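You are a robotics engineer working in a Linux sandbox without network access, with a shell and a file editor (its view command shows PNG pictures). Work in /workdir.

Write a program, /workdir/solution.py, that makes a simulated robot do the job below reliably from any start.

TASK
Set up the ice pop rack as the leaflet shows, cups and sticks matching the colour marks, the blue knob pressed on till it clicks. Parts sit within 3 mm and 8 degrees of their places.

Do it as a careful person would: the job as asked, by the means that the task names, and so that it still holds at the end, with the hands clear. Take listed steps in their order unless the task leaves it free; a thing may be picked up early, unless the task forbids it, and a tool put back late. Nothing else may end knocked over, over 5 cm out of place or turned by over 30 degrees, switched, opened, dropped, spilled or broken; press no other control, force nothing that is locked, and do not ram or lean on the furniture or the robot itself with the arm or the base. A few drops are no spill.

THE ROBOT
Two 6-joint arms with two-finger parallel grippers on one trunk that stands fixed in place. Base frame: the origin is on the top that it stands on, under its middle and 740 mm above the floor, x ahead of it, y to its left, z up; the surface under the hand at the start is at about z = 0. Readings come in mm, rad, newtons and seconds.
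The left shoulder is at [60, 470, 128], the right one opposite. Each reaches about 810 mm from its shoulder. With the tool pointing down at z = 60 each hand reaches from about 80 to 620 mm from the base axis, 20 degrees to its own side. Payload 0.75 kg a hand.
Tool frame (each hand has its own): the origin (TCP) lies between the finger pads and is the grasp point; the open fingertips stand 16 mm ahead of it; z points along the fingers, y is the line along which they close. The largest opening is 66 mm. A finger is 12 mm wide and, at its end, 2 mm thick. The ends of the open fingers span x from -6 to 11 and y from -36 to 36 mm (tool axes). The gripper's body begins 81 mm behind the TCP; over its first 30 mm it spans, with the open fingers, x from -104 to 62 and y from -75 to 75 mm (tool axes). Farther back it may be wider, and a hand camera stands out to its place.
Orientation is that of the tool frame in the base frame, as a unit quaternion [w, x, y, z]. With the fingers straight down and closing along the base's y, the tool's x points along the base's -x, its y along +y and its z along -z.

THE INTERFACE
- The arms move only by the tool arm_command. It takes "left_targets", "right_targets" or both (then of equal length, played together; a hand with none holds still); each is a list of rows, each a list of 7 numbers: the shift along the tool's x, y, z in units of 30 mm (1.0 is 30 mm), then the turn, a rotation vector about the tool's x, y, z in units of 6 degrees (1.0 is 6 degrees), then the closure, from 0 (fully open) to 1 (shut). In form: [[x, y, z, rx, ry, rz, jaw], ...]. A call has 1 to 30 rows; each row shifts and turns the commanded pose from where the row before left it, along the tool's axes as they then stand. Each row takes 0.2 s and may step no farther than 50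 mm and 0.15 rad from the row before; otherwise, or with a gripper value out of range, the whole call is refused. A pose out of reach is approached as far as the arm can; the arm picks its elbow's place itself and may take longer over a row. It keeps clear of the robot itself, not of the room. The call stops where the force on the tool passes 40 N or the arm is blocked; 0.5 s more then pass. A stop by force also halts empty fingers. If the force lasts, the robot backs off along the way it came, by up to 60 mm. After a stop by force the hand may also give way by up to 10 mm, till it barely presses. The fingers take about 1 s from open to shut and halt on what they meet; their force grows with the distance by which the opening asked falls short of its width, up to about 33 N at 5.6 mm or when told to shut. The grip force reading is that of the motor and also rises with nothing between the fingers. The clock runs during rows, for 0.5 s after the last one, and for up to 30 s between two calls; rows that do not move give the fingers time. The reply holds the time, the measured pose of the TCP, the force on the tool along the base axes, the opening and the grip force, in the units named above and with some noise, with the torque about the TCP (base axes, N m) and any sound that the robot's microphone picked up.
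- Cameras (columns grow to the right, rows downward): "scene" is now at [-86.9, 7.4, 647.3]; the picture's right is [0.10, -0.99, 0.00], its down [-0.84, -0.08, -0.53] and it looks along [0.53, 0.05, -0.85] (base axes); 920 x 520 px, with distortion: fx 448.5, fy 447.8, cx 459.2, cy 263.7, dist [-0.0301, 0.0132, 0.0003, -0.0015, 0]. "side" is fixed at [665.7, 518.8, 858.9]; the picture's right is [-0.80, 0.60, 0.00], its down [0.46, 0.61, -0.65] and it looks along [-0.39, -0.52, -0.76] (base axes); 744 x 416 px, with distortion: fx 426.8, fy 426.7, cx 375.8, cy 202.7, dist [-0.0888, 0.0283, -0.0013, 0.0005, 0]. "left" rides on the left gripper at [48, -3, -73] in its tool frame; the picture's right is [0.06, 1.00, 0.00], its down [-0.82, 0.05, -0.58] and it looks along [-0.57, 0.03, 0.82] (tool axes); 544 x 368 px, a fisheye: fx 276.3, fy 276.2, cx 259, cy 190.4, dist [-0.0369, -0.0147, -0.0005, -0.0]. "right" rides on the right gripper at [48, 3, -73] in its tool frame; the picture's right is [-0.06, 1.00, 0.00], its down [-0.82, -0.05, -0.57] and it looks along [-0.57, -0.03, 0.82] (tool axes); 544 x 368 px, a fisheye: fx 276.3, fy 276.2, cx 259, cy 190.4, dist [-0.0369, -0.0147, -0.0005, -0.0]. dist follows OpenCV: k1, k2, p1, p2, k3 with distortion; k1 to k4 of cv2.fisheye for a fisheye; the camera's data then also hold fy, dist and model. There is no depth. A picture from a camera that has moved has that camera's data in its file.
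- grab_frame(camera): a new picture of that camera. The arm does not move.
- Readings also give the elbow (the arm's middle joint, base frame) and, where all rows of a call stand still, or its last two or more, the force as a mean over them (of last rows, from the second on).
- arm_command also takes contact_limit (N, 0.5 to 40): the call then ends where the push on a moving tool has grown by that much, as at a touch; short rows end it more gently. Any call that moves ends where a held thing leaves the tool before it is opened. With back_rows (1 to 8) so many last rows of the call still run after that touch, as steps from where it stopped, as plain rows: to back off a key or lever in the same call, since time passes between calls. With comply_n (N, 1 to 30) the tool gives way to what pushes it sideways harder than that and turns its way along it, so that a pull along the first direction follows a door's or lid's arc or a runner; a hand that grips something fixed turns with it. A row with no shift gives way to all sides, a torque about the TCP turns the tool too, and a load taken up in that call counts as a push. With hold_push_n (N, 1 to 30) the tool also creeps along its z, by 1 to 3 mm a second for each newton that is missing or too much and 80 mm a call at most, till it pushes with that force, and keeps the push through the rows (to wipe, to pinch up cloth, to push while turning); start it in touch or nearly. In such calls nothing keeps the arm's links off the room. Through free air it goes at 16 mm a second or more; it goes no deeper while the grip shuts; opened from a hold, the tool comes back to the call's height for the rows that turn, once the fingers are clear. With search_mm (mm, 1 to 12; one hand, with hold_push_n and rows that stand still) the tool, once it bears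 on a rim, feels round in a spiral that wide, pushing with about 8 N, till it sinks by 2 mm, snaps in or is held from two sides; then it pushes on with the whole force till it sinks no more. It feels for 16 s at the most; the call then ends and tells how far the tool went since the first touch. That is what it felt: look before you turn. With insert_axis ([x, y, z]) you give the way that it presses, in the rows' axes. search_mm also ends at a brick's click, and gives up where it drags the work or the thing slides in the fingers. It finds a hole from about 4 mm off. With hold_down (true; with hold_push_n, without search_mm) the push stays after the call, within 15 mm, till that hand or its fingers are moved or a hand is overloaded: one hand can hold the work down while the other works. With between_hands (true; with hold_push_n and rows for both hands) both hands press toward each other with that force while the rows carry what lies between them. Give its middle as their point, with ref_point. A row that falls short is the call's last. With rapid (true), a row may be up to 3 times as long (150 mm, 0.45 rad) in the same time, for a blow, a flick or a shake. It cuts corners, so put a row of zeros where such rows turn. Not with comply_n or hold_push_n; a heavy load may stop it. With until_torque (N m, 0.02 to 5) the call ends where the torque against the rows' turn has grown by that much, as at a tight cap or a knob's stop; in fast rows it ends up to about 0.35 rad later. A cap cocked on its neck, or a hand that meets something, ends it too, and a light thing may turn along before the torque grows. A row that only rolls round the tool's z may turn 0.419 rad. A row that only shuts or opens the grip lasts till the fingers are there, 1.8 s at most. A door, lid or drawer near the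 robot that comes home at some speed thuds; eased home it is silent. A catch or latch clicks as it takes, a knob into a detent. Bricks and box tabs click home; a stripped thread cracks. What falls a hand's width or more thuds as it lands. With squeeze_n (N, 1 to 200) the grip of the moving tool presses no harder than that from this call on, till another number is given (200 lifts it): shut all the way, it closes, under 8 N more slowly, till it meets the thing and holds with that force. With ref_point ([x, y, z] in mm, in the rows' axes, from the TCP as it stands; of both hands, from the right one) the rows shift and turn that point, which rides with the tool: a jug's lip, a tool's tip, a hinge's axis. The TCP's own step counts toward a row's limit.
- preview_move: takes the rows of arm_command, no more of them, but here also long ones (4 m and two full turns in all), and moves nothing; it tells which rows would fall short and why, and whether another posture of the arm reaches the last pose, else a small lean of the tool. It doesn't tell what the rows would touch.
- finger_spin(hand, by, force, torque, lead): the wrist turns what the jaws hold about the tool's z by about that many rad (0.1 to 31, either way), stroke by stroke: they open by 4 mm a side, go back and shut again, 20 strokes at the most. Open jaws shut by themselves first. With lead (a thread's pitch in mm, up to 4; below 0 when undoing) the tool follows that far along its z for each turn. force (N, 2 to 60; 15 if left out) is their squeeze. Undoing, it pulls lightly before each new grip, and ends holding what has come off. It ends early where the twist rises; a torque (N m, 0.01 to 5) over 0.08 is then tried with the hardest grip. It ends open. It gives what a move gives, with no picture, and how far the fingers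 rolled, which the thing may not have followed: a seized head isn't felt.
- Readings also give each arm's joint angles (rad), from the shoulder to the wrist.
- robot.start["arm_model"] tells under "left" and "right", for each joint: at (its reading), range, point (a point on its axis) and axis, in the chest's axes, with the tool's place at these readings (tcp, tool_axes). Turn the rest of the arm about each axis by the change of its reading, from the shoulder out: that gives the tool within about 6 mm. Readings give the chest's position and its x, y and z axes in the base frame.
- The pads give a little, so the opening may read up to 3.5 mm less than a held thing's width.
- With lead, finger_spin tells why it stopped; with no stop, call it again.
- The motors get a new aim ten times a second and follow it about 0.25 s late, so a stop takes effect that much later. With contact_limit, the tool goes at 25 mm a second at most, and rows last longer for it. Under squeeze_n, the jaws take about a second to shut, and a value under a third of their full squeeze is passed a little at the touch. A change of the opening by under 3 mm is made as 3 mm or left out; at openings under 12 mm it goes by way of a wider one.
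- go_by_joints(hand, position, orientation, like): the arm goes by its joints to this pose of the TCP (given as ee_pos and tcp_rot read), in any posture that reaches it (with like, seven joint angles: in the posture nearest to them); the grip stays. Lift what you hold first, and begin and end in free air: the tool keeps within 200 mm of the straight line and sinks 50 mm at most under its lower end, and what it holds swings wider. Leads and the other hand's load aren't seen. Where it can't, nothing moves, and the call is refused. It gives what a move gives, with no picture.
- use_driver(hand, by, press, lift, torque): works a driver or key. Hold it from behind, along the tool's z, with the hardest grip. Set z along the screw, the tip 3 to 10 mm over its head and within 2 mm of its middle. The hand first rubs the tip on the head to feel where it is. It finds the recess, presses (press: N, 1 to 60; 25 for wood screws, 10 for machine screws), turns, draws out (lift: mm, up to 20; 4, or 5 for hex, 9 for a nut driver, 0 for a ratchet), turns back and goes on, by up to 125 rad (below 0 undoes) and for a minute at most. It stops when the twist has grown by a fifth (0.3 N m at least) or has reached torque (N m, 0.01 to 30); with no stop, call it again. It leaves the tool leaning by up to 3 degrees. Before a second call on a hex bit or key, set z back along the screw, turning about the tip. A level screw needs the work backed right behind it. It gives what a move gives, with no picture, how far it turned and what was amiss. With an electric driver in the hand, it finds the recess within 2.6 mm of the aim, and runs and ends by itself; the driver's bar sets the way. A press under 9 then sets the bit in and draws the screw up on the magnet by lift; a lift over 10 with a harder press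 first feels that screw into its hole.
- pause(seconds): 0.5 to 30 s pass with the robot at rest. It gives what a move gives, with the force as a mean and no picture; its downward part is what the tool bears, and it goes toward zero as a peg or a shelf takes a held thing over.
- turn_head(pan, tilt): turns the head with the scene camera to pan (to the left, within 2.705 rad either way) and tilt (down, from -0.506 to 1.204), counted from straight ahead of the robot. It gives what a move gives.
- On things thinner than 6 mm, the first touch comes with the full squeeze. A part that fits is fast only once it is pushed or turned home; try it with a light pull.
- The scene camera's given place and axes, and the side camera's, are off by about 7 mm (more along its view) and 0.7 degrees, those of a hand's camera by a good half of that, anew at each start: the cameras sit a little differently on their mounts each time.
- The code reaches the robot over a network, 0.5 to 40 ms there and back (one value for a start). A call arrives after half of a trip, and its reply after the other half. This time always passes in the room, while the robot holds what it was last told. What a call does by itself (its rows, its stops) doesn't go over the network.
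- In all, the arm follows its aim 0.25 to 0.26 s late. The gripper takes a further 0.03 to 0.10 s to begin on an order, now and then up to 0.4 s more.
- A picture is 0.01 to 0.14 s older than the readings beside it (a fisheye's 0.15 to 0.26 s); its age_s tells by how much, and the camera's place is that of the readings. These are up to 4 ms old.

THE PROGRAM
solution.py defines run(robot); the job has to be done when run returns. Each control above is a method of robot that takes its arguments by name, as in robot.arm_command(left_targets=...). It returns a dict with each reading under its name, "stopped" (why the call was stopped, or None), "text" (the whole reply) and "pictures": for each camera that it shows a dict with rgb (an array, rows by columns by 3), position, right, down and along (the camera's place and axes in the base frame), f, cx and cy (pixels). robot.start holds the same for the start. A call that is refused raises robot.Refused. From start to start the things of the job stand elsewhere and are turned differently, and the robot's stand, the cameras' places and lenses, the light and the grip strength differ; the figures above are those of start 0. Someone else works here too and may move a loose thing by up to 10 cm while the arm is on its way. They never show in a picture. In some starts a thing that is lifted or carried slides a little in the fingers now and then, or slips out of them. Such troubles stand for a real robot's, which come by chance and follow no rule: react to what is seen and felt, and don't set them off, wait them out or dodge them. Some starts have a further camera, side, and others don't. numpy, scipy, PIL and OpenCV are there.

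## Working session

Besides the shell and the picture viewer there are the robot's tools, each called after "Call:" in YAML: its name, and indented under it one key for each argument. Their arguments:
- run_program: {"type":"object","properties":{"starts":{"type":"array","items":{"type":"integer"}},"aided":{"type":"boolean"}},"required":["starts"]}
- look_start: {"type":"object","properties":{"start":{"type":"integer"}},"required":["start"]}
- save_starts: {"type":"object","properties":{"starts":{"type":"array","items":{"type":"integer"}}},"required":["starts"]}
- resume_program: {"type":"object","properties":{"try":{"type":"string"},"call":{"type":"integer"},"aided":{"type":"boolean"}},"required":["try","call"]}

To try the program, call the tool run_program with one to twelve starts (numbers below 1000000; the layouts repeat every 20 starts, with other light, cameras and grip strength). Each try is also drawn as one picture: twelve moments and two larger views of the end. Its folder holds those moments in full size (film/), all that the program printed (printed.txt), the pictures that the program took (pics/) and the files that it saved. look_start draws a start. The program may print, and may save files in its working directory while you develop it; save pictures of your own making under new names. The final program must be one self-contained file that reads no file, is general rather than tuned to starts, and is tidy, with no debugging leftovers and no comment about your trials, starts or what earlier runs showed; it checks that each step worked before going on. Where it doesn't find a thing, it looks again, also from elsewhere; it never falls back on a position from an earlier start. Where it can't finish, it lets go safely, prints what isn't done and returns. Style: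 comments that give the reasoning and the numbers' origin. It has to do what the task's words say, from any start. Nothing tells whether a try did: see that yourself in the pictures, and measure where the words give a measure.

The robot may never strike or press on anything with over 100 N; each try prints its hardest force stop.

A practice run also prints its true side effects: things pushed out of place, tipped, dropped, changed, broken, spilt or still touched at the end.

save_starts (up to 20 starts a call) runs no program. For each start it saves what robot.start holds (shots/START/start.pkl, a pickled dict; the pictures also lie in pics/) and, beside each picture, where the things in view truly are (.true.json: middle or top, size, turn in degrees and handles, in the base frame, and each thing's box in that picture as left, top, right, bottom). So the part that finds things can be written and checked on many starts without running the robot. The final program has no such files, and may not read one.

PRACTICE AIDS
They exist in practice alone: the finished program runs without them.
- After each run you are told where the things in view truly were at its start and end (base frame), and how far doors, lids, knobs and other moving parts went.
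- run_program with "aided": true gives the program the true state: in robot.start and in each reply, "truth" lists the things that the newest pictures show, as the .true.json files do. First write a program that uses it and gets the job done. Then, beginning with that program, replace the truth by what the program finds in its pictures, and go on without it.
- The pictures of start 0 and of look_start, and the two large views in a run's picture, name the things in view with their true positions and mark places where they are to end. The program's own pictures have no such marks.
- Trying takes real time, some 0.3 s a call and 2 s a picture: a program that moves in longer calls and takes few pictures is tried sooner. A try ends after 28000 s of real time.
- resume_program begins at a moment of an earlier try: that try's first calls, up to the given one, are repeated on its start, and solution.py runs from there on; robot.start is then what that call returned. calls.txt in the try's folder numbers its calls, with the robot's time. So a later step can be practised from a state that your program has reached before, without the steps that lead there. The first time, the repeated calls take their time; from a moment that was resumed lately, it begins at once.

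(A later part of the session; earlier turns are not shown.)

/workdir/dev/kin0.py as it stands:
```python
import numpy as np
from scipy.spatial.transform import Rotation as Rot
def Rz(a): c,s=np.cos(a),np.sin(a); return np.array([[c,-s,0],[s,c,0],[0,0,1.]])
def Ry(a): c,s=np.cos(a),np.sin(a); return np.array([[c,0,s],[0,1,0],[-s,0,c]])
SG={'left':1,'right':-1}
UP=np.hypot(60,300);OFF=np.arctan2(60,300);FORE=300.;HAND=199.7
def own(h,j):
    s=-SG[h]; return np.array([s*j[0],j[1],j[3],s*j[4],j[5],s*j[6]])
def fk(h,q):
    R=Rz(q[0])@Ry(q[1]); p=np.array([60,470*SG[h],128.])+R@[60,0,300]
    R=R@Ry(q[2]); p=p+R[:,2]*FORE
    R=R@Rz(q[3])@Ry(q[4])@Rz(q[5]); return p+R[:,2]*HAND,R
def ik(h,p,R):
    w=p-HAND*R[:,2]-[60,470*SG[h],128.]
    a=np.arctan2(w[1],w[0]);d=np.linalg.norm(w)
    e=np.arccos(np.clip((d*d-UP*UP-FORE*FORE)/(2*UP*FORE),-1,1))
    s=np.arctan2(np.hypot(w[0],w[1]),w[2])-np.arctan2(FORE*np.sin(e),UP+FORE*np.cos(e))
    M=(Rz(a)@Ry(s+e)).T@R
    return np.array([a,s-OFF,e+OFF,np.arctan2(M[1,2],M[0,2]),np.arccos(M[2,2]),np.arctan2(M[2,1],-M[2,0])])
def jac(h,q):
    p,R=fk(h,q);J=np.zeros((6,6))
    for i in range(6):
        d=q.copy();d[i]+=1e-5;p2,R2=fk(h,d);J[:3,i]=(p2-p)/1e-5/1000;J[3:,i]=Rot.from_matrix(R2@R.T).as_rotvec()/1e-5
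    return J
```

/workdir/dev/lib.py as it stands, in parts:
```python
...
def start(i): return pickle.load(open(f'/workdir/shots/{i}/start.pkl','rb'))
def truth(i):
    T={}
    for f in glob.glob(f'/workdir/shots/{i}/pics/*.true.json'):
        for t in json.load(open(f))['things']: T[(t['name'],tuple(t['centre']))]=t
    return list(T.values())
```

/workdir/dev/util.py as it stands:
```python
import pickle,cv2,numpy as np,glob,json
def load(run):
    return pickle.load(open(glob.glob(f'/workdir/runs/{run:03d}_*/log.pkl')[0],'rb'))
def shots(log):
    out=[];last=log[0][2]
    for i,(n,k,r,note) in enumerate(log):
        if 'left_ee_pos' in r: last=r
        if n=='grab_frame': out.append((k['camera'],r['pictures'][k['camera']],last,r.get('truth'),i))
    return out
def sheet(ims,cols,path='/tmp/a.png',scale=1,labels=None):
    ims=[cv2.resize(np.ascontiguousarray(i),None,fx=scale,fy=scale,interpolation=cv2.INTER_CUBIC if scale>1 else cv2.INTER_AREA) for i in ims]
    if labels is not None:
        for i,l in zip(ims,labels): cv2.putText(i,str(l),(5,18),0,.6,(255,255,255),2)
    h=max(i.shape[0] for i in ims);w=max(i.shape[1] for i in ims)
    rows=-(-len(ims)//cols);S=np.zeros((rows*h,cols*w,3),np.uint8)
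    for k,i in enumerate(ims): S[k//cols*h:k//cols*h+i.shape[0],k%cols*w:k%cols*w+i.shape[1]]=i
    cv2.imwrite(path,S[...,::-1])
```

```bash
cd /workdir; cat dev/geo.py dev/m3.py dev/m6.py dev/m10.py; ls shots/0 shots/0/pics start0/pics; cat shots/0/pics/*scene*.true.json | head -c 2500
```

```text
from lib import *
from scipy.spatial import cKDTree
MOUNT0={h:pose([47.8,-s*2.85,-73.3],Rotation.from_euler('xyz',[-35.05,0,90-s*3.45],degrees=True).as_matrix()) for h,s in (('left',1),('right',-1))}
MN={(3,'left'):[1.65,1.68,.63,-.08,.28,-.22],(3,'right'):[6.59,1.96,.82,.06,.06,0],(4,'left'):[1.46,-.33,-4.57,-.13,-.11,.12],(4,'right'):[2.05,-2.37,3.66,-.05,-.09,.08]}
def mount(run,h): return MOUNT0[h]@nudge(np.array(MN[run,h])*[1,1,1,DEG,DEG,DEG])
def fcov(M,w): return [(FINGER_COVERS[s],inv(M)@pose([0,s*w/2,0])) for s in (-1,1)]
def calibrate(build,g,gs,obs,reaches,names,quiet=False):
    """obs: dicts view, T (object in camera; updated), covers, sig, paint"""
    g=np.array(g,float);g0=g.copy();n=len(g);gs=np.array(gs,float)
    for reach in reaches:
        sh=build(g);D=[]
        for e in np.eye(n):
            s2=build(g+1e-2*e);d,i=cKDTree(s2.points).query(sh.points);D.append(np.where(d[:,None]<.05,s2.points[i]-sh.points,0)/1e-2)
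        H=np.diag(gs**-2);b=(g0-g)/gs**2;shares=[]
        for o in obs:
            v=o['view'];T0=o['T']
            x,_,s=fit(lambda d:[(v,sh,T0@nudge(d),o['covers'],o.get('paint'))],np.zeros(6),[4,4,4,.04,.04,.04],(reach,));T=o['T']=T0@nudge(x);shares.append(s[0]);o['share']=s[0]
            e=Edges(v,sh,T,o['covers'],reach,o.get('paint'));goal,bel=e.choose(T,max(reach/3,.8))
            A=np.column_stack([((v.lens(apply(T,e.points+1e-2*d[e.index]))-e.start)*e.normal).sum(1)/1e-2 for d in D]+[e.moved(T@nudge(d))/1e-4 for d in 1e-4*np.eye(6)])
            W=bel*e.worth*4;M=(A.T*W)@A;M[n:,n:]+=np.diag(np.array([30,30,30,.3,.3,.3])**-2);m=(A.T*W)@goal
            K=M[:n,n:]@np.linalg.inv(M[n:,n:]);H=H+M[:n,:n]-K@M[n:,:n];b+=m[:n]-K@m[n:]
        g=g+np.linalg.solve(H,b)
    print(' '.join(f'{a}={b:.2f}({c:.2f})' for a,b,c in zip(names,g,np.sqrt(np.diag(np.linalg.inv(H))))));print(np.array(shares))
    return g
def coarse(v,sh,T,covers,turn,shift,n=3000,paint=None,seed=0):
    """random search around T by oriented gradient"""
    rng=np.random.default_rng(seed)
    e=Edges(v,sh,T,covers,2);k=rng.permutation(len(e.points))[:150]
    if len(k)<10: return T
    t=cv2.GaussianBlur(v.tone,(0,0),1.5);gx=cv2.Sobel(t,-1,1,0)/8;gy=cv2.Sobel(t,-1,0,1)/8
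    G=rng.normal(size=(n,6))*[shift,shift,shift,turn,turn,turn]
    P=apply(T,e.points[k]);c=np.array([0,0,80.])
    Q=np.einsum('nij,kj->nki',Rotation.from_rotvec(G[:,3:]).as_matrix(),P-c)+c+G[:,None,:3]
    U=v.lens(Q);m=norm(sample(gx,U)*e.normal[k][None,:,:1]+sample(gy,U)*e.normal[k][None,:,1:],axis=2)
    sc=(m/(m+4))@e.worth[k];best=None
    for i in np.argsort(-sc)[:6]:
        T0=pose(c+G[i,:3])@nudge(np.r_[0,0,0,G[i,3:]])@pose(-c)@T
        x,_,s=fit(lambda d:[(v,sh,nudge(d)@T0,covers,paint)],np.zeros(6),[5,5,5,.04,.04,.04],(10,6,3))
        if best is None or s[0]>best[0]: best=(s[0],nudge(x)@T0)
    return best[1]
from lib import *
MOUNT={h:pose([47.8,-s*2.85,-73.3],Rotation.from_euler('xyz',[-35.05,0,90-s*3.45],degrees=True).as_matrix()) for h,s in (('left',1),('right',-1))}
def finger(g,s):
    xa,xb,xa2,xb2,t1,t2,zt,y0,y1=g
    return Shape([np.array([(xa,s*y0,zt),(xb,s*y0,zt),(xa,s*t1,zt),(xb,s*t1,zt),(xa2,s*y1,-40),(xb2,s*y1,-40),(xa2,s*t2,-40),(xb2,s*t2,-40)])],3)
def cut(sh):
    k=sh.points[:,2]>-38
    for a in 'points steps face1 face2 piece sharp'.split(): setattr(sh,a,getattr(sh,a)[k])
    return sh
D=[]
for i in range(20):
    s=start(i)
    for h in ('left','right'): D.append((h,[(View(s['pictures'][h]),66.0)]))
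S=shots(load(4))
for h,r in (('left',range(0,5)),('right',range(6,11))): D.append((h,[(View(S[i][1]),S[i][2][h+'_width']) for i in r]))
g=np.array([9,-1,22,-15,1.5,18,15.5,0,3])
def sights(h,vs,F,d):
    C=inv(MOUNT[h]@nudge(d))
    return [(v,F[s],C@pose([0,s*w/2,0]),[],None) for v,w in vs for s in (-1,1)]
F={s:cut(finger(g,s)) for s in (-1,1)}
X=[]
for h,vs in D:
    v,w=vs[0];dark=-np.log(v.tone.max(2)+10)
    es=[(Edges(v,sh,T,[],2),T) for _,sh,T,_,_ in sights(h,vs[:1],F,np.zeros(6))]
    P=np.vstack([apply(T,e.points[e.outline]) for e,T in es]);N=np.vstack([e.normal[e.outline] for e,T in es])
    G=np.array(list(itertools.product(np.arange(-8,8.1,.8),np.arange(-8,8.1,.8),np.arange(-12,12.1,2))))
    U=v.lens(P[None]-G[:,None]);sc=np.clip(sample(dark,U-3*N)-sample(dark,U+3*N),-.5,.5).mean(1)
    X.append(np.r_[G[sc.argmax()],0,0,0])
X=np.array(X)
sig=np.array([1.8,1.8,3.6,.0042,.0042,.0042])
for it,reach in enumerate([10,8,8,6,6,4,4,4,3]):
    F={s:cut(finger(g,s)) for s in (-1,1)}
    Fd=[{s:cut(finger(g+1e-3*e,s)) for s in (-1,1)} for e in np.eye(9)]
    H=np.diag([.01,.01,.01,.01,1,.01,.01,.01,.01]);b=np.zeros(9);sh=[]
    for k,(h,vs) in enumerate(D):
        X[k],_,share=fit(lambda d:sights(h,vs,F,d),X[k],sig,(reach,),np.zeros(6));sh.append(np.mean(share))
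        A=[];r=[];W=[]
        for j,(v,shp,T,_,_) in enumerate(sights(h,vs,F,X[k])):
            e=Edges(v,shp,T,[],reach);goal,bel=e.choose(T,reach/3)
            Jx=np.column_stack([e.moved(sights(h,vs,F,X[k]+d)[j][2])/1e-4 for d in 1e-4*np.eye(6)])
            Jg=np.column_stack([((v.lens(apply(T,f[(-1,1)[j%2]].points[e.index]))-e.start)*e.normal).sum(1)/1e-3 for f in Fd])
            A.append(np.c_[Jg,Jx]);r.append(goal);W.append(bel*e.worth*4)
        A=np.vstack(A);r=np.concatenate(r);W=np.concatenate(W)
        M=(A.T*W)@A;M[9:,9:]+=np.diag(sig**-2);m=(A.T*W)@r;m[9:]-=X[k]/sig**2
        K=M[:9,9:]@np.linalg.inv(M[9:,9:]);H=H+M[:9,:9]-K@M[9:,:9];b+=m[:9]-K@m[9:]
    print(g,np.mean(sh),np.min(sh),X.mean(0)[:3],X.std(0)*[1,1,1,57,57,57])
    if it<8: g=g+np.linalg.solve(H,b)
print(np.sqrt(np.diag(np.linalg.inv(H))),X[[2,3,30,31,40,41]]*[1,1,1,57,57,57])
sheet([overlay(sights(D[k][0],D[k][1][j:j+1],F,X[k]),1.5) for k,j in ((3,0),(41,3))],2)
from geo import *
import kin0
S=shots(load(3))
ys=[-108,-70,-32,32,70,108]
def rack(g):
    H,BW,BL,bt,wy,wt,ww,pc,pe,tip,tr=g
    return Shape(pierced_plate(68.2,291.6,-4.2,0,[(y,45.9,26) for y in ys])+[box(-BW/2,BW/2,-BL/2,BL/2,-H,-H+bt)]+[box(-ww/2,ww/2,s*wy,s*(wy-wt),-H+bt,-4.2) for s in (-1,1)]
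      +[turned((0,4),(hh-tip,4),(hh,tr),at=(0,y)) for y,hh in ((0,pc),(134,pe),(-134,pe))]+[box(-34.7,-34.1,y-14,y+14,-14.2,0) for y in ys],3)
g=[75,90,340,3,146,4,68,32,28,6,2]
G=Shape(pierced_plate(56,292,-8,0,[(y,12.3,4.4) for y in ys]+[(y,9,9) for y in (-134,0,134)]),3)
O=[o for o in pickle.load(open('/tmp/rackobs.pkl','rb')) if o[0] not in (9,15,33)]
def model(h,r,x):
    q=kin0.ik(h,read_pose(r,h)[:3,3],read_pose(r,h)[:3,:3])
    w=(read_pose(r,h)[:3,3]-[60,470*kin0.SG[h],0]);rad=np.hypot(w[0],w[1])/500
    p,R=kin0.fk(h,q+x[:6]+np.r_[0,x[6]*rad,x[7]*np.sin(q[1]+q[2]),0,0,0]);return pose(p,R)@nudge(x[8:14])
def solve(obs,sig):
    def res(x,full=False):
        Tr=pose(x[:3],rot_z(x[3]));Tg=pose([237+x[4],-54+x[5],22],rot_z(-8*DEG+x[6]));out=[]
        for kind,i,h,T,r in obs:
            k=7+14*(h=='right');A=model(h,r,x[k:k+14]);B=(Tr if kind=='r' else Tg)@inv(T)@inv(mount(3,h))
            out.append(np.r_[B[:3,3]-A[:3,3],np.degrees(Rotation.from_matrix(B[:3,:3]@A[:3,:3].T).as_rotvec())])
        out=np.array(out)
        return out if full else np.r_[(out/[.7,.7,.7,.25,.25,.25]).ravel(),x[4:7]/[.3,.3,.005],x[7:]/np.r_[sig,sig]]
    s=least_squares(res,np.r_[377,-53,74,np.zeros(32)],loss='soft_l1');return s.x,res(s.x,True)
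obs=[('r',i,h,T,r) for i,h,T,_,r in O]
sig=np.array([.03]*6+[.02,.02]+[1,1,1,.03,.03,.03])
x,R=solve(obs,sig)
Tr=pose(x[:3],rot_z(x[3]));cal=[];obs=[]
for i in range(1,36):
    h,pic,r,_,_=S[i];v=View(pic);M=mount(3,h);k=7+14*(h=='right');C=model(h,r,x[k:k+14])@M;cv=fcov(M,66)
    if i in (1,2,3,4,5,11,12,14,15,16,17,22,23,24,25,30,31,33):
        obs.append(('g',i,h,coarse(v,G,inv(C)@pose([237,-54,22],rot_z(-8*DEG)),cv,.015,3),r))
    if i not in (14,16,20): cal.append(dict(view=v,T=coarse(v,rack(g),inv(C)@Tr,cv,.01,2,1000),covers=cv,i=i,h=h,r=r))
g=calibrate(rack,g,[2]*11,cal,[4,3,3],'H BW BL bt wy wt ww pc pe tip tr'.split())
obs+=[('r',o['i'],o['h'],o['T'],o['r']) for o in cal]
pickle.dump(obs,open('/workdir/dev/obs3.pkl','wb'))
for name,sig in [('joints',[.03]*6+[1e-5]*8),('joints+sag',[.03]*8+[1e-5]*6),('joints+tool',[.03]*6+[1e-5]*2+[2,2,2,.03,.03,.03]),('all',[.03]*8+[2,2,2,.03,.03,.03])]:
    x,R=solve(obs,np.array(sig));u=np.array([57.3]*8+[1]*3+[57.3]*3)
    print(name,x[:3],x[3]*57.3,1.5*np.median(abs(R),0));print('  ',x[7:21]*u);print('  ',x[21:]*u)
for o,r in zip(obs,R):
    if o[0]=='r' and o[1]<20: print(o[:3],r)
from lib import *
P={}
def add(k,v,pts,w):
    U=v.pixels(np.array(pts,float));ok=v.shows(U,6)
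    if ok.any(): P.setdefault(k,[]).extend(sample(v.tone,U[ok][None])[0]/w)
tabs=[]
for i in range(20):
    s=start(i)
    for c in ('scene','left','right'):
        v=View(s['pictures'][c]);t=v.tone.reshape(-1,3)+2
        m=(t[:,1]>1.15*t[:,0])&(t[:,2]>1.1*t[:,0])&(t[:,1]>50)&(t[:,2]<1.15*t[:,1]);tab=np.median(t[m]/t[m][:,1:2],0);lv=np.median(t[m][:,1]);tabs.append([*tab,lv,m.mean(),np.median(abs(v.rgb-v.tone)[m.reshape(v.height,-1)])])
        if c!='scene': continue
        w=tab/[.62,1,.95]
        for th in truth(i):
            n=th['name'];T=pose(th['centre'],rot_z(th['yaw']*DEG))
            if 'cup' in n and 'pop' in n: add(n.split()[0],v,apply(T,[(0,0,z) for z in (-10,0,10,20,30)]),w)
            elif 'knob' in n: add('blue',v,apply(T,[(0,0,8)]),w)
            elif 'guide' in n: add('white',v,apply(T,[(x,0,4) for x in (-90,-50,50,90)]),w)
            elif n in('cup rest','stick rest'): add('wood',v,apply(T,[(x,y,31) for x in (-28,28,-80,80) for y in (-20,20)]),w)
        add('table',v,[(x,y,0) for x in range(50,600,60) for y in (-600,-520,-200,600)],w)
tabs=np.array(tabs);print(np.percentile(tabs,[0,10,50,90,100],axis=0))
im=np.full((700,900,3),255,np.uint8)
col=dict(red=(255,0,0),yellow=(200,200,0),green=(0,160,0),blue=(0,0,255),white=(0,0,0),wood=(140,70,0),table=(0,200,200))
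for k,p in P.items():
    p=np.array(p)+6;a=np.log(p[:,0]/p[:,1]);b=np.log(p[:,2]/p[:,1]);print(k,np.percentile(a,[5,25,50,75,95]),np.percentile(b,[5,25,50,75,95]),np.percentile(p.max(1),[5,50,95]))
    for x,y in zip(a,b): cv2.circle(im,(int(350+250*x),int(200-250*y)),2,col[k],-1)
for g in np.arange(-2,2.1,.5): cv2.line(im,(int(350+250*g),0),(int(350+250*g),700),(200,200,200));cv2.line(im,(0,int(200-250*g)),(900,int(200-250*g)),(200,200,200));cv2.putText(im,str(g),(int(350+250*g),690),0,.4,(0,0,0));cv2.putText(im,str(g),(0,int(200-250*g)),0,.4,(0,0,0))
S=shots(load(3));v=View(S[0][1])
sheet([im,cv2.resize(v.rgb[:330,240:680],None,fx=2.1,fy=2.1,interpolation=cv2.INTER_CUBIC)],2)
shots/0:
pics
start.pkl

shots/0/pics:
000_left.json
000_left.png
000_left.true.json
000_right.json
000_right.png
000_right.true.json
000_scene.json
000_scene.png
000_scene.true.json
000_side.json
000_side.png
000_side.true.json

start0/pics:
000_left.json
000_left.png
000_right.json
000_right.png
000_scene.json
000_scene.png
000_side.json
000_side.png
{"time_s": 0.0, "things": [{"name": "red ice pop cup", "centre": [451.0, 313.0, 37.0], "size": [32.0, 52.0, 74.0], "yaw": -137.0, "tilt": 0, "foot_top_z": [0.0, 74.0], "box": [304, 157, 340, 202]}, {"name": "red ice pop stick", "centre": [272.0, -384.0, 48.0], "size": [12.0, 24.0, 84.0], "yaw": -85.0, "tilt": 0, "foot_top_z": [6.0, 90.0], "box": [739, 282, 759, 303]}, {"name": "yellow ice pop cup", "centre": [302.0, 429.0, 37.0], "size": [32.0, 52.0, 74.0], "yaw": -114.0, "tilt": 0, "foot_top_z": [0.0, 74.0], "box": [207, 214, 254, 263]}, {"name": "yellow ice pop stick", "centre": [386.0, -274.0, 48.0], "size": [12.0, 24.0, 84.0], "yaw": -74.0, "tilt": 0, "foot_top_z": [6.0, 90.0], "box": [656, 214, 673, 236]}, {"name": "green ice pop cup", "centre":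 [188.0, 78.0, 37.0], "size": [32.0, 52.0, 74.0], "yaw": -176.0, "tilt": 0, "foot_top_z": [0.0, 74.0], "box": [413, 304, 452, 340]}, {"name": "green ice pop stick", "centre": [264.0, -280.0, 48.0], "size": [12.0, 24.0, 84.0], "yaw": -85.0, "tilt": 0, "foot_top_z": [6.0, 90.0], "box": [671, 279, 688, 302]}, {"name": "yellow ice pop cup", "centre": [441.0, 155.0, 37.0], "size": [32.0, 52.0, 74.0], "yaw": -13.0, "tilt": 0, "foot_top_z": [0.0, 74.0], "box": [391, 170, 426, 211]}, {"name": "yellow ice pop stick", "centre": [268.0, -332.0, 48.0], "size": [12.0, 24.0, 84.0], "yaw": -85.0, "tilt": 0, "foot_top_z": [6.0, 90.0], "box": [705, 280, 724, 302]}, {"name": "green ice pop cup", "centre": [75.0, 130.0, 37.0], "size": [32.0, 52.0, 74.0], "yaw": 174.0, "tilt": 0, "foot_top_z": [0.0, 74.0], "box": [357, 373, 404, 412]}, {"name": "green ice pop stick", "centre": [415.0, -374.0, 48.0], "size": [12.0, 24.0, 84.0], "yaw": -74.0, "tilt": 0, "foot_top_z": [6.0, 90.0], "box": [713, 206, 732, 227]}, {"name": "red ice pop cup", "centre": [426.0, -13.0, 37.0], "size": [32.0, 52.0, 74.0], "yaw": 140.0, "tilt": 0, "foot_top_z": [0.0, 74.0], "box": [487, 181, 522, 223]}, {"name": "red ice pop stick", "centre": [401.0, -324.0, 48.0], "size": [12.0, 24.0, 84.0], "yaw": -74.0, "tilt": 0, "foot_top_z": [6.0, 90.0], "box": [684, 210, 703, 231]}, {"name": "stick guide", "centre": [174.0, -119.0, 18.0], "size": [292.0, 56.0, 8.0], "yaw": -91.0, "tilt": 0, "foot_top_z": [14.0, 22.0], "box": [464, 321, 666, 384]}, {"name": "lock knob", "centre": [406.0, -128.0, 13.0], "size": [26.0, 26.0, 26.0], "yaw": -142.0, "tilt": 0, "foot_top_z": [0.0, 26.0], "box": [560, 221, 575, 239]}, {"name": "stick rest", "centre": [268.0, -332.0, 31.0], "siz
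```

View /workdir/start0/pics/000_scene.png

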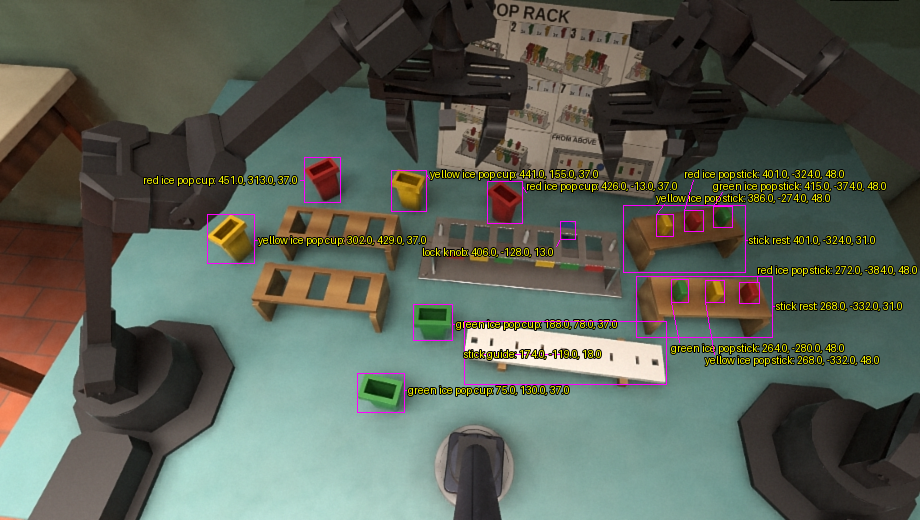

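View /workdir/start0/pics/000_side.png

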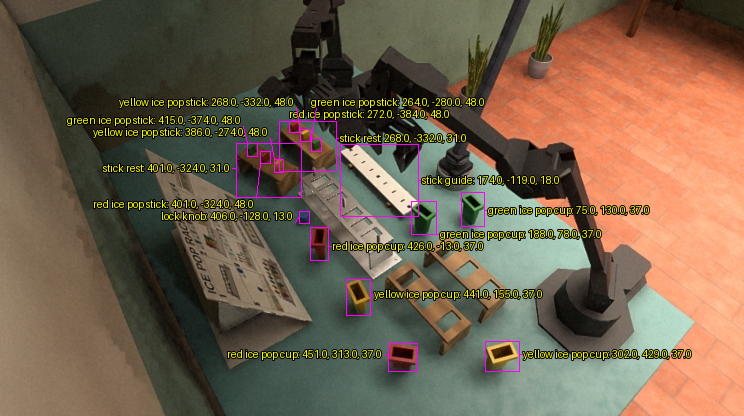

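```bash
cd /workdir/dev; cat > /tmp/t.py <<'E'
import sys; sys.path.insert(0,'/workdir/dev')
from lib import *
for i in range(20):
    T=truth(i);s=start(i)
    print(i,'side' in s['pictures'], np.round(s['left_ee_pos']),np.round(s['right_ee_pos']))
    for key in ('pop cup','knob','guide','rest','pop stick'):
        print('    ',' '.join(f"{t['name'][0] if 'pop' in key else t['name'][:5]}({t['centre'][0]:.0f},{t['centre'][1]:.0f},{t['centre'][2]:.0f};{t['yaw']:.0f}{'/'+str(t['tilt']) if t['tilt'] else ''})" for t in T if key in t['name']),end='')
        if key in('pop cup',): print()
    print()
print(start(0).keys()); print({t['name'] for i in range(20) for t in truth(i)})
ims=[start(i)['pictures']['scene']['rgb'] for i in range(20)]
sheet(ims[:10],3,'/tmp/a.png',.7,range(10));sheet(ims[10:],3,'/tmp/b.png',.7,range(10,20))
E
python /tmp/t.py
```

```text
0 True [284.  60. 295.] [ 314. -165.  261.]
     r(451,313,37;-137) y(302,429,37;-114) g(188,78,37;-176) y(441,155,37;-13) g(75,130,37;174) r(426,-13,37;140)
     lock (406,-128,13;-142)     stick(174,-119,18;-91)     stick(268,-332,31;-85) stick(401,-324,31;-74)     r(272,-384,48;-85) y(386,-274,48;-74) g(264,-280,48;-85) y(268,-332,48;-85) g(415,-374,48;-74) r(401,-324,48;-74)
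1 True [334. 120. 260.] [ 315. -162.  261.]
     r(209,390,37;65) y(124,175,37;30) g(305,396,37;-47) y(169,261,37;73) g(129,78,37;-172) r(486,11,37;-59)
     lock (111,2,13;6)     stick(237,-54,18;-98)     cup r(385,255,33;-90) cup r(270,255,33;-90)     r(247,-370,48;-123) y(478,-230,48;-102) g(303,-283,48;-123) y(275,-326,48;-123) g(457,-331,48;-102) r(468,-280,48;-102)
2 True [329. 132. 260.] [ 322. -148.  260.]
     r(144,19,37;144) y(140,308,37;-103) g(492,143,37;-107) y(339,420,37;98) g(177,134,37;150) r(480,-13,37;171)
     lock (429,-414,13;104)     stick(268,-41,18;-93)     cup r(385,255,33;-90) cup r(270,255,33;-90)     r(297,-425,48;-96) y(480,-240,48;-102) g(307,-322,48;-96) y(302,-373,48;-96) g(459,-342,48;-102) r(470,-291,48;-102)
3 True [318. 156. 287.] [ 320. -152.  260.]
     r(195,329,37;173) y(153,166,37;-55) g(485,44,37;-133) y(454,241,13;36/84) g(475,361,37;72) r(52,151,37;-28)
     lock (417,-162,13;-159)     stick(274,15,18;-89)     stick(272,-269,31;-111) woode(274,15,7;-89)     r(253,-317,48;-111) y(548,-204,48;-105) g(290,-220,48;-111) y(272,-269,48;-111) g(521,-304,48;-105) r(534,-254,48;-105)
4 True [350.  61. 260.] [ 299. -191.  312.]
     r(438,83,37;-40) y(225,492,37;-168) g(101,53,37;-172) y(410,169,37;-167) g(59,176,37;38) r(264,177,37;-54/31)
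     lock (415,-46,13;-124)     stick(191,-13,18;-90)     stick(322,-271,31;-91) woode(191,-13,7;-90)     r(209,-369,48;-76) y(323,-219,48;-91) g(184,-268,48;-76) y(197,-319,48;-76) g(322,-323,48;-91) r(322,-271,48;-91)
5 True [287.  45. 259.] [ 343. -240.  261.]
     r(128,89,37;120) y(486,125,37;2) g(311,434,37;-157) y(586,212,37;-157) g(184,251,41;-107) r(157,-101,37;-166)
     lock (465,-139,13;104)     stick(242,-28,18;-83)     stick(279,-287,31;-79) stick(427,-352,31;-78)     r(289,-338,48;-79) y(416,-301,48;-78) g(269,-236,48;-79) y(279,-287,48;-79) g(438,-403,48;-78) r(427,-352,48;-78)
6 True [341.  98. 259.] [ 307. -177.  260.]
     r(526,404,37;178) y(145,314,37;-122) g(463,-133,37;7) y(72,136,37;-35) g(464,3,37;144) r(204,394,37;-113)
     lock (565,-378,13;30)     stick(243,-5,18;-81)     stick(253,-290,31;-114) cup r(385,255,33;-90)     r(232,-337,48;-114) y(465,-266,48;-107) g(275,-243,48;-114) y(253,-290,48;-114) g(434,-366,48;-107) r(449,-316,48;-107)
7 True [342.  96. 259.] [ 310. -172.  261.]
     r(268,421,37;27) y(129,157,37;-132) g(447,-51,37;151) y(486,200,37;19) g(341,364,37;23) r(430,-183,37;134)
     lock (70,-216,13;18)     stick(195,-58,18;-77)     cup r(335,205,33;-90) cup r(220,205,33;-90)     r(248,-483,48;-103) y(429,-284,48;-102) g(271,-382,48;-103) y(259,-433,48;-103) g(408,-386,48;-102) r(418,-335,48;-102)
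8 True [288.  42. 259.] [ 275. -223.  308.]
     r(473,-94,37;21) y(448,422,37;152) g(156,131,37;-44) y(478,212,37;1) g(367,435,37;44) r(75,241,37;-98)
     lock (118,-79,13;-13)     stick(250,-71,18;-93)     woode(250,-71,7;-93) stick(259,-364,31;-98)     r(252,-416,48;-98) y(409,-306,48;-75) g(266,-313,48;-98) y(259,-364,48;-98) g(437,-407,48;-75) r(423,-356,48;-75)
9 True [283.  64. 295.] [ 305. -180.  261.]
     r(83,85,37;33) y(155,364,37;123) g(152,-94,37;174) y(478,397,37;152) g(191,204,37;-1) r(458,-62,37;109)
     lock (494,-465,13;60)     stick(267,-6,18;-90)     stick(238,-333,31;-89) stick(432,-349,31;-91)     r(239,-385,48;-89) y(433,-297,48;-91) g(237,-281,48;-89) y(238,-333,48;-89) g(431,-401,48;-91) r(432,-349,48;-91)
10 True [334. 121. 260.] [ 302. -186.  261.]
     r(445,105,37;2) y(117,100,37;-116) g(560,307,37;-30) y(226,433,37;-138) g(486,330,37;47) r(94,211,37;-132)
     lock (117,-50,13;2)     stick(272,-91,18;-93)     cup r(385,255,33;-90) cup r(270,255,33;-90)     r(257,-420,48;-81) y(426,-296,48;-118) g(240,-318,48;-81) y(249,-369,48;-81) g(378,-388,48;-118) r(402,-342,48;-118)
11 True [348.  66. 258.] [ 321. -268.  261.]
     r(361,136,38;-92/17) y(346,454,37;-71) g(485,-15,37;-123) y(160,338,37;-178) g(121,116,37;56) r(471,139,37;165)
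     lock (488,-110,13;-147)     stick(263,-65,18;-95)     stick(289,-330,31;-103) stick(426,-385,31;-75)     r(277,-380,48;-103) y(413,-334,48;-75) g(301,-279,48;-103) y(289,-330,48;-103) g(440,-435,48;-75) r(426,-385,48;-75)
12 True [348.  69. 259.] [ 327. -261.  262.]
     r(370,289,41;-90) y(65,259,37;11) g(479,245,37;-22) y(480,60,37;140) g(251,114,37;-168) r(181,144,37;126)
     lock (103,-193,13;74)     stick(275,-94,18;-93)     stick(279,-354,31;-96) stick(506,-330,31;-118)     r(273,-406,48;-96) y(530,-284,48;-118) g(285,-303,48;-96) y(279,-354,48;-96) g(481,-376,48;-118) r(506,-330,48;-118)
13 True [300. 470. 326.] [ 289. -406.  344.]
     r(460,-166,37;76) y(287,185,41;-95) g(132,87,37;-82) y(137,250,37;120) g(81,-69,37;99) r(482,27,37;-142)
     lock (196,-227,13;-176)     stick(278,-169,18;-93)     stick(266,-448,31;-113) stick(464,-484,31;-94)     r(246,-496,48;-113) y(468,-432,48;-94) g(287,-401,48;-113) y(266,-448,48;-113) g(460,-536,48;-94) r(464,-484,48;-94)
14 True [322. 148. 261.] [ 338. -107.  259.]
     r(446,42,37;-46) y(485,421,37;11) g(421,247,37;-13) y(408,544,37;175) g(91,83,37;-2) r(8,277,37;-49)
     lock (110,-60,13;59)     stick(214,15,18;-87)     stick(419,-263,31;-80) stick(277,-295,31;-90)     r(277,-347,48;-90) y(410,-211,48;-80) g(277,-243,48;-90) y(277,-295,48;-90) g(428,-314,48;-80) r(419,-263,48;-80)
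15 True [320. 153. 260.] [ 325. -142.  260.]
     r(464,271,37;169) y(74,309,37;-21) g(128,91,37;85) y(103,161,37;39) g(472,198,37;59) r(143,256,37;-96)
     lock (172,-239,13;107)     stick(266,31,18;-89)     stick(312,-258,31;-91) woode(266,31,7;-89)     r(311,-310,48;-91) y(501,-209,48;-84) g(313,-206,48;-91) y(312,-258,48;-91) g(511,-313,48;-84) r(506,-261,48;-84)
16 True [302. 186. 261.] [342. -94. 259.]
     r(483,229,37;-80) y(165,257,37;28) g(465,-77,37;-169) y(489,330,37;-2) g(469,481,37;113) r(154,161,37;-116)
     lock (320,-32,13;8)     stick(255,50,18;-90)     cup r(270,355,33;-90) cup r(385,355,33;-90)     r(227,-319,48;-91) y(540,-176,48;-87) g(229,-215,48;-91) y(228,-267,48;-91) g(546,-280,48;-87) r(543,-228,48;-87)
17 True [330. 132. 260.] [ 313. -167.  261.]
     r(411,294,37;11) y(408,478,37;151) g(426,-73,37;-102) y(92,102,37;-141) g(448,373,37;122) r(92,233,37;-69)
     lock (133,-92,13;12)     stick(217,-4,18;-84)     stick(359,-289,31;-97) stick(223,-270,31;-79)     r(233,-321,48;-79) y(365,-237,48;-97) g(213,-219,48;-79) y(223,-270,48;-79) g(352,-340,48;-97) r(359,-289,48;-97)
18 True [306. 178. 261.] [ 334. -118.  260.]
     r(479,366,37;-19) y(127,155,37;-27) g(261,509,37;83) y(506,138,37;108) g(149,281,37;172) r(413,234,38;96/19)
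     lock (165,-213,13;-177)     stick(251,67,18;-91)     stick(315,-274,31;-78) stick(429,-266,31;-89)     r(326,-325,48;-78) y(429,-214,48;-89) g(305,-223,48;-78) y(315,-274,48;-78) g(430,-318,48;-89) r(429,-266,48;-89)
19 True [323. 147. 260.] [274. -94. 291.]
     r(493,225,37;-144) y(123,13,37;-12) g(450,116,37;-110) y(191,301,37;-5) g(230,466,37;34) r(143,218,37;-18)
     lock (503,3,13;-123)     stick(244,20,18;-94)     cup r(385,305,33;-90) cup r(270,305,33;-90)     r(325,-341,48;-81) y(473,-246,48;-98) g(309,-238,48;-81) y(317,-290,48;-81) g(458,-349,48;-98) r(465,-297,48;-98)
dict_keys(['stopped', 'text', 'time_s', 'left_ee_pos', 'left_tcp_rot', 'left_contact_force', 'left_torque', 'left_width', 'left_finger_force', 'left_joint angles', 'left_elbow', 'right_ee_pos', 'right_tcp_rot', 'right_contact_force', 'right_torque', 'right_width', 'right_finger_force', 'right_joint angles', 'right_elbow', 'chest position', 'chest axes', 'head pan, tilt', 'pictures', 'arm_model'])
{'green ice pop cup', 'stick guide', 'red ice pop cup', 'cup rest', 'red ice pop stick', 'yellow ice pop stick', 'green ice pop stick', 'yellow ice pop cup', 'lock knob', 'stick rest', 'wooden rest'}
```

View /tmp/a.png

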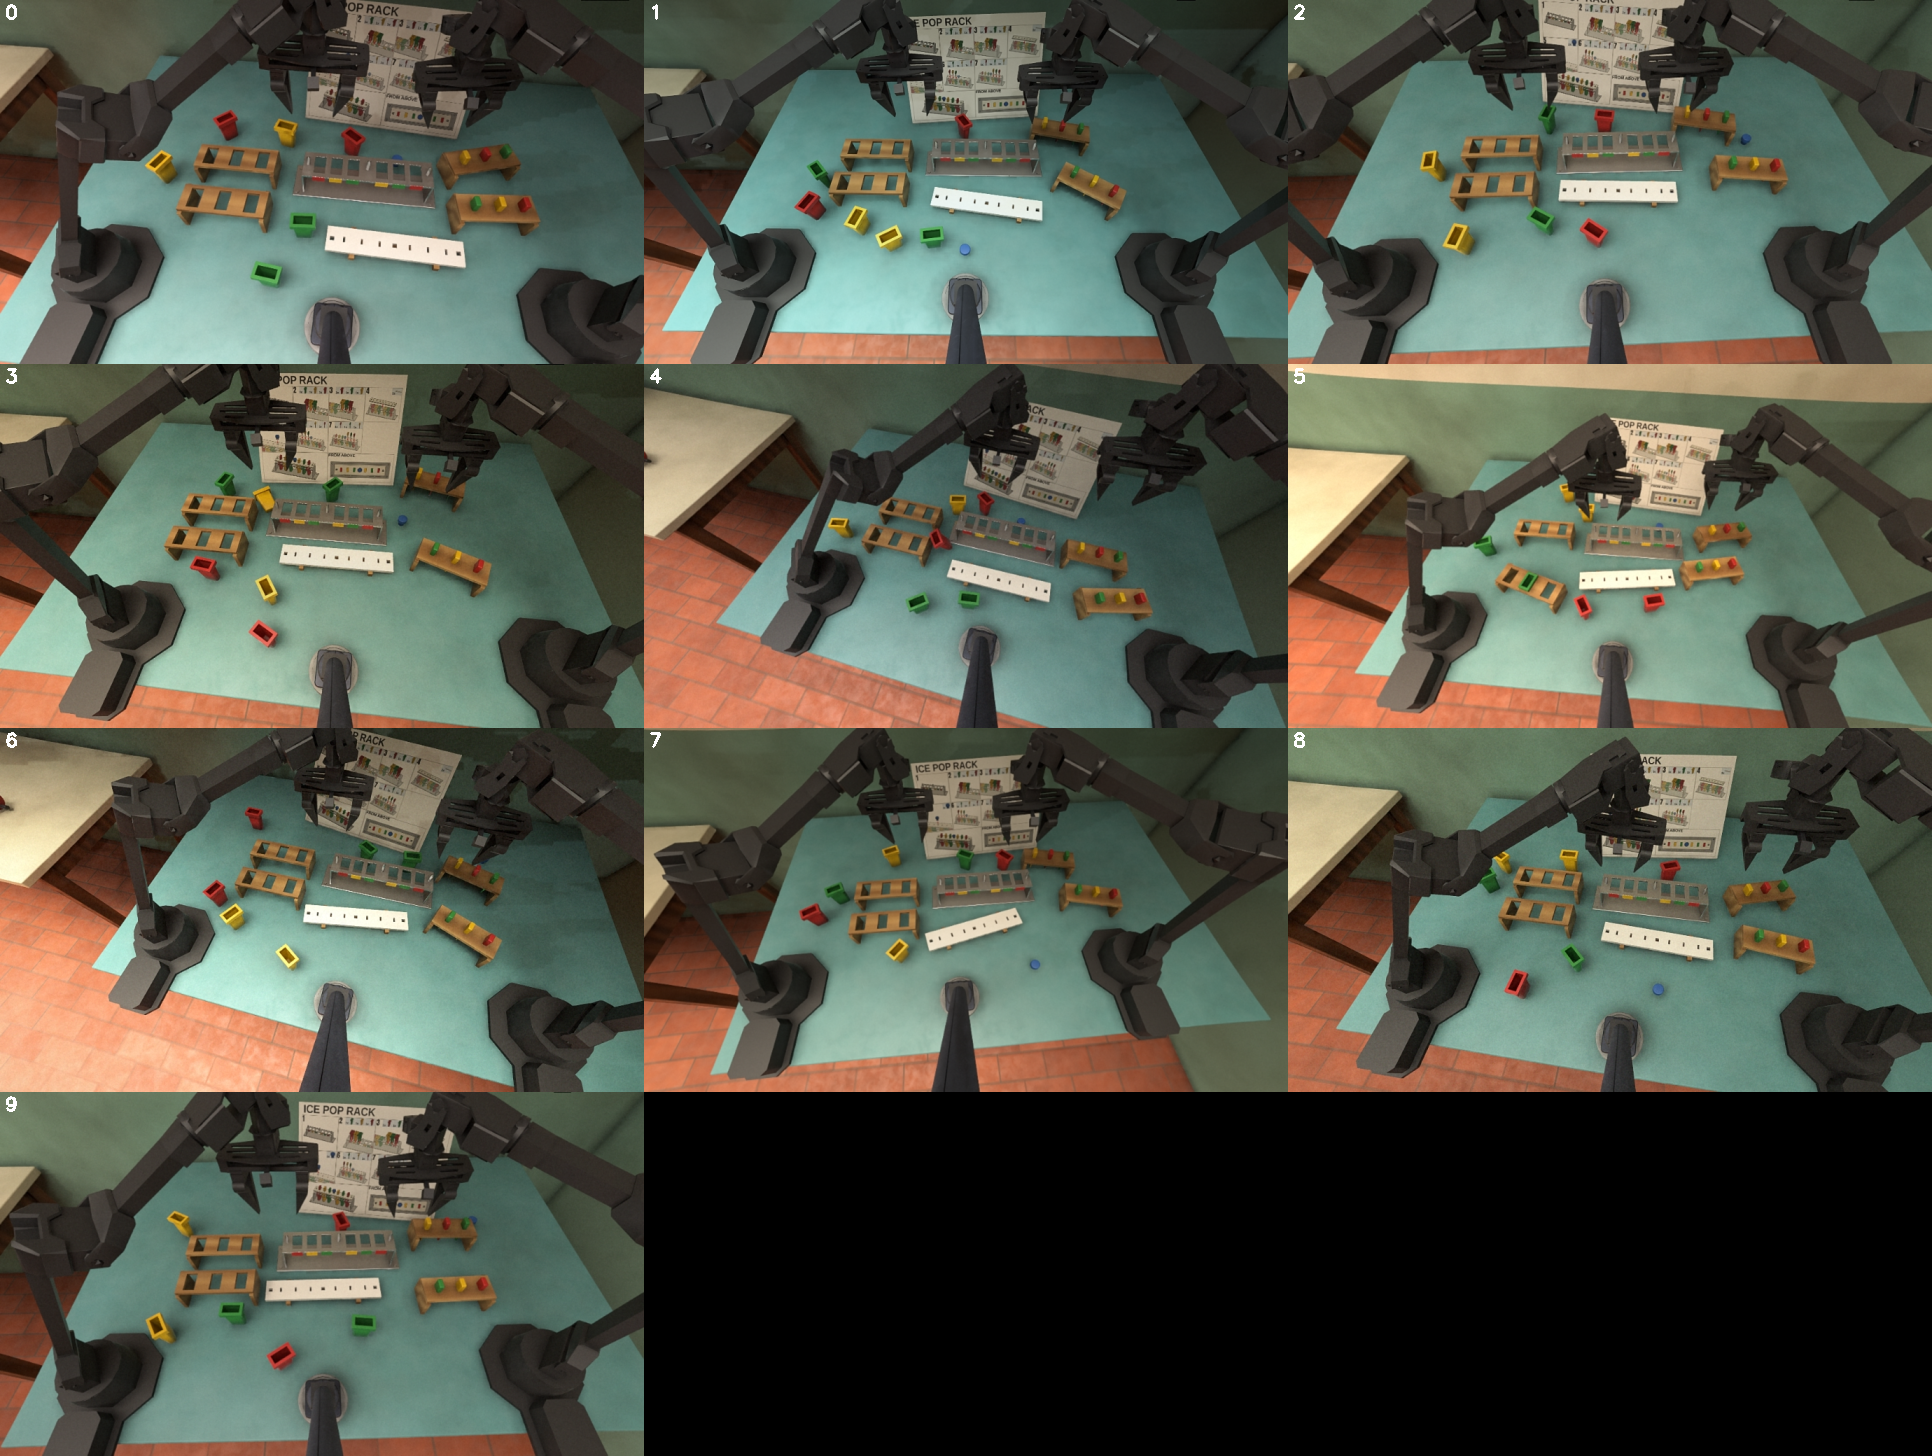

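View /tmp/b.png

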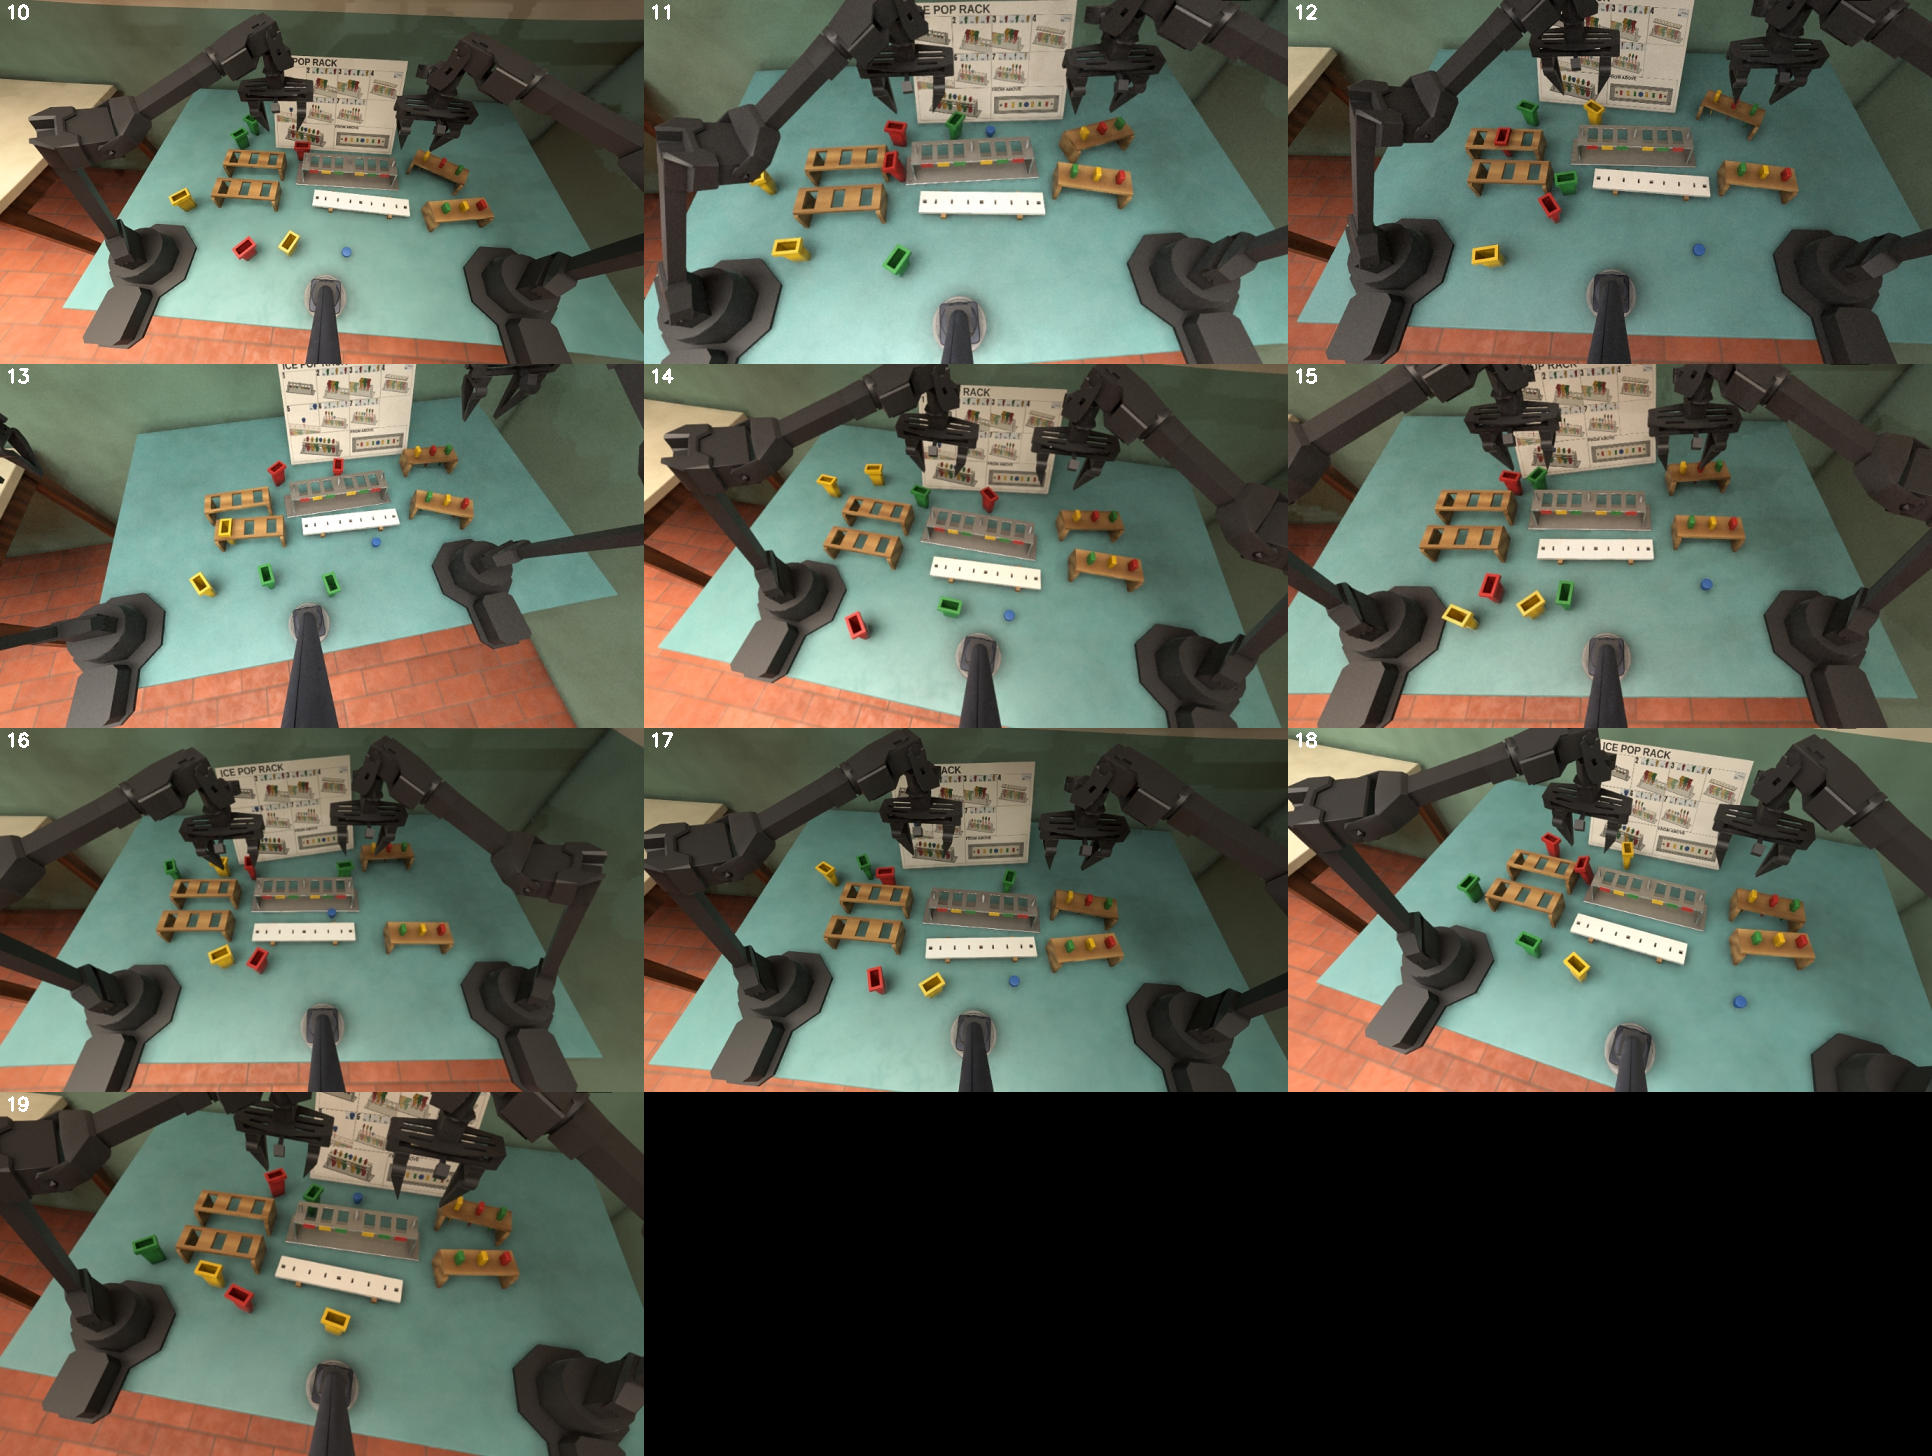

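```bash
cd /workdir/dev; cat > /tmp/t.py <<'E'
import sys; sys.path.insert(0,'/workdir/dev')
from lib import *
S=shots(load(4))
ims=[S[i][1]['rgb'][::-1,::-1] for i in (25,39,40,41,46,50)]
v=start(0)['pictures']
ims.append(cv2.resize(v['scene']['rgb'][170:354,200:472],None,fx=2,fy=2,interpolation=cv2.INTER_CUBIC))
ims.append(cv2.resize(v['scene']['rgb'][180:410,460:800],None,fx=1.6,fy=1.6,interpolation=cv2.INTER_CUBIC))
ims.append(cv2.resize(v['side']['rgb'][130:376,90:454],None,fx=1.49,fy=1.49,interpolation=cv2.INTER_CUBIC))
sheet(ims,3)
for r in (4,5):
  for n,k,d,_ in load(r):
    if d.get('stopped'): print(n,{a:b for a,b in k.items() if 'targets' not in a},repr(d['stopped']),'\n',d['text'][:700].split('left_ee')[0]);
print(load(5)[5][2]['text'])
E
python /tmp/t.py
```

```text
arm_command {} 'stopped in row 6 (right hand): the force on the tool passed its limit at 40 N (the readings are from after the stop) (hand on the other arm); the commanded pose is now the measured one' 
 time_s: 133.4

arm_command {'contact_limit': 6} "stopped in row 6 (right hand): the force on the tool changed by as much as was asked; the commanded pose now lies on the row's line, as far along as the tool got" 
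 time_s: 153.0

arm_command {} 'stopped in row 2 (right hand): the force on the tool passed its limit at 47 N (the readings are from after the stop); the commanded pose is now the measured one' 
 time_s: 136.8

arm_command {} 'stopped in row 3 (right hand): the force on the tool passed its limit at 53 N (the readings are from after the stop); the commanded pose is now the measured one' 
 time_s: 138.9

arm_command {} 'stopped in row 3 (right hand): the force on the tool passed its limit at 52 N (the readings are from after the stop); the commanded pose is now the measured one' 
 time_s: 141.0

arm_command {} 'stopped in row 3 (right hand): the force on the tool passed its limit at 50 N (the readings are from after the stop); the commanded pose is now the measured one' 
 time_s: 143.1

every row is in reach
```

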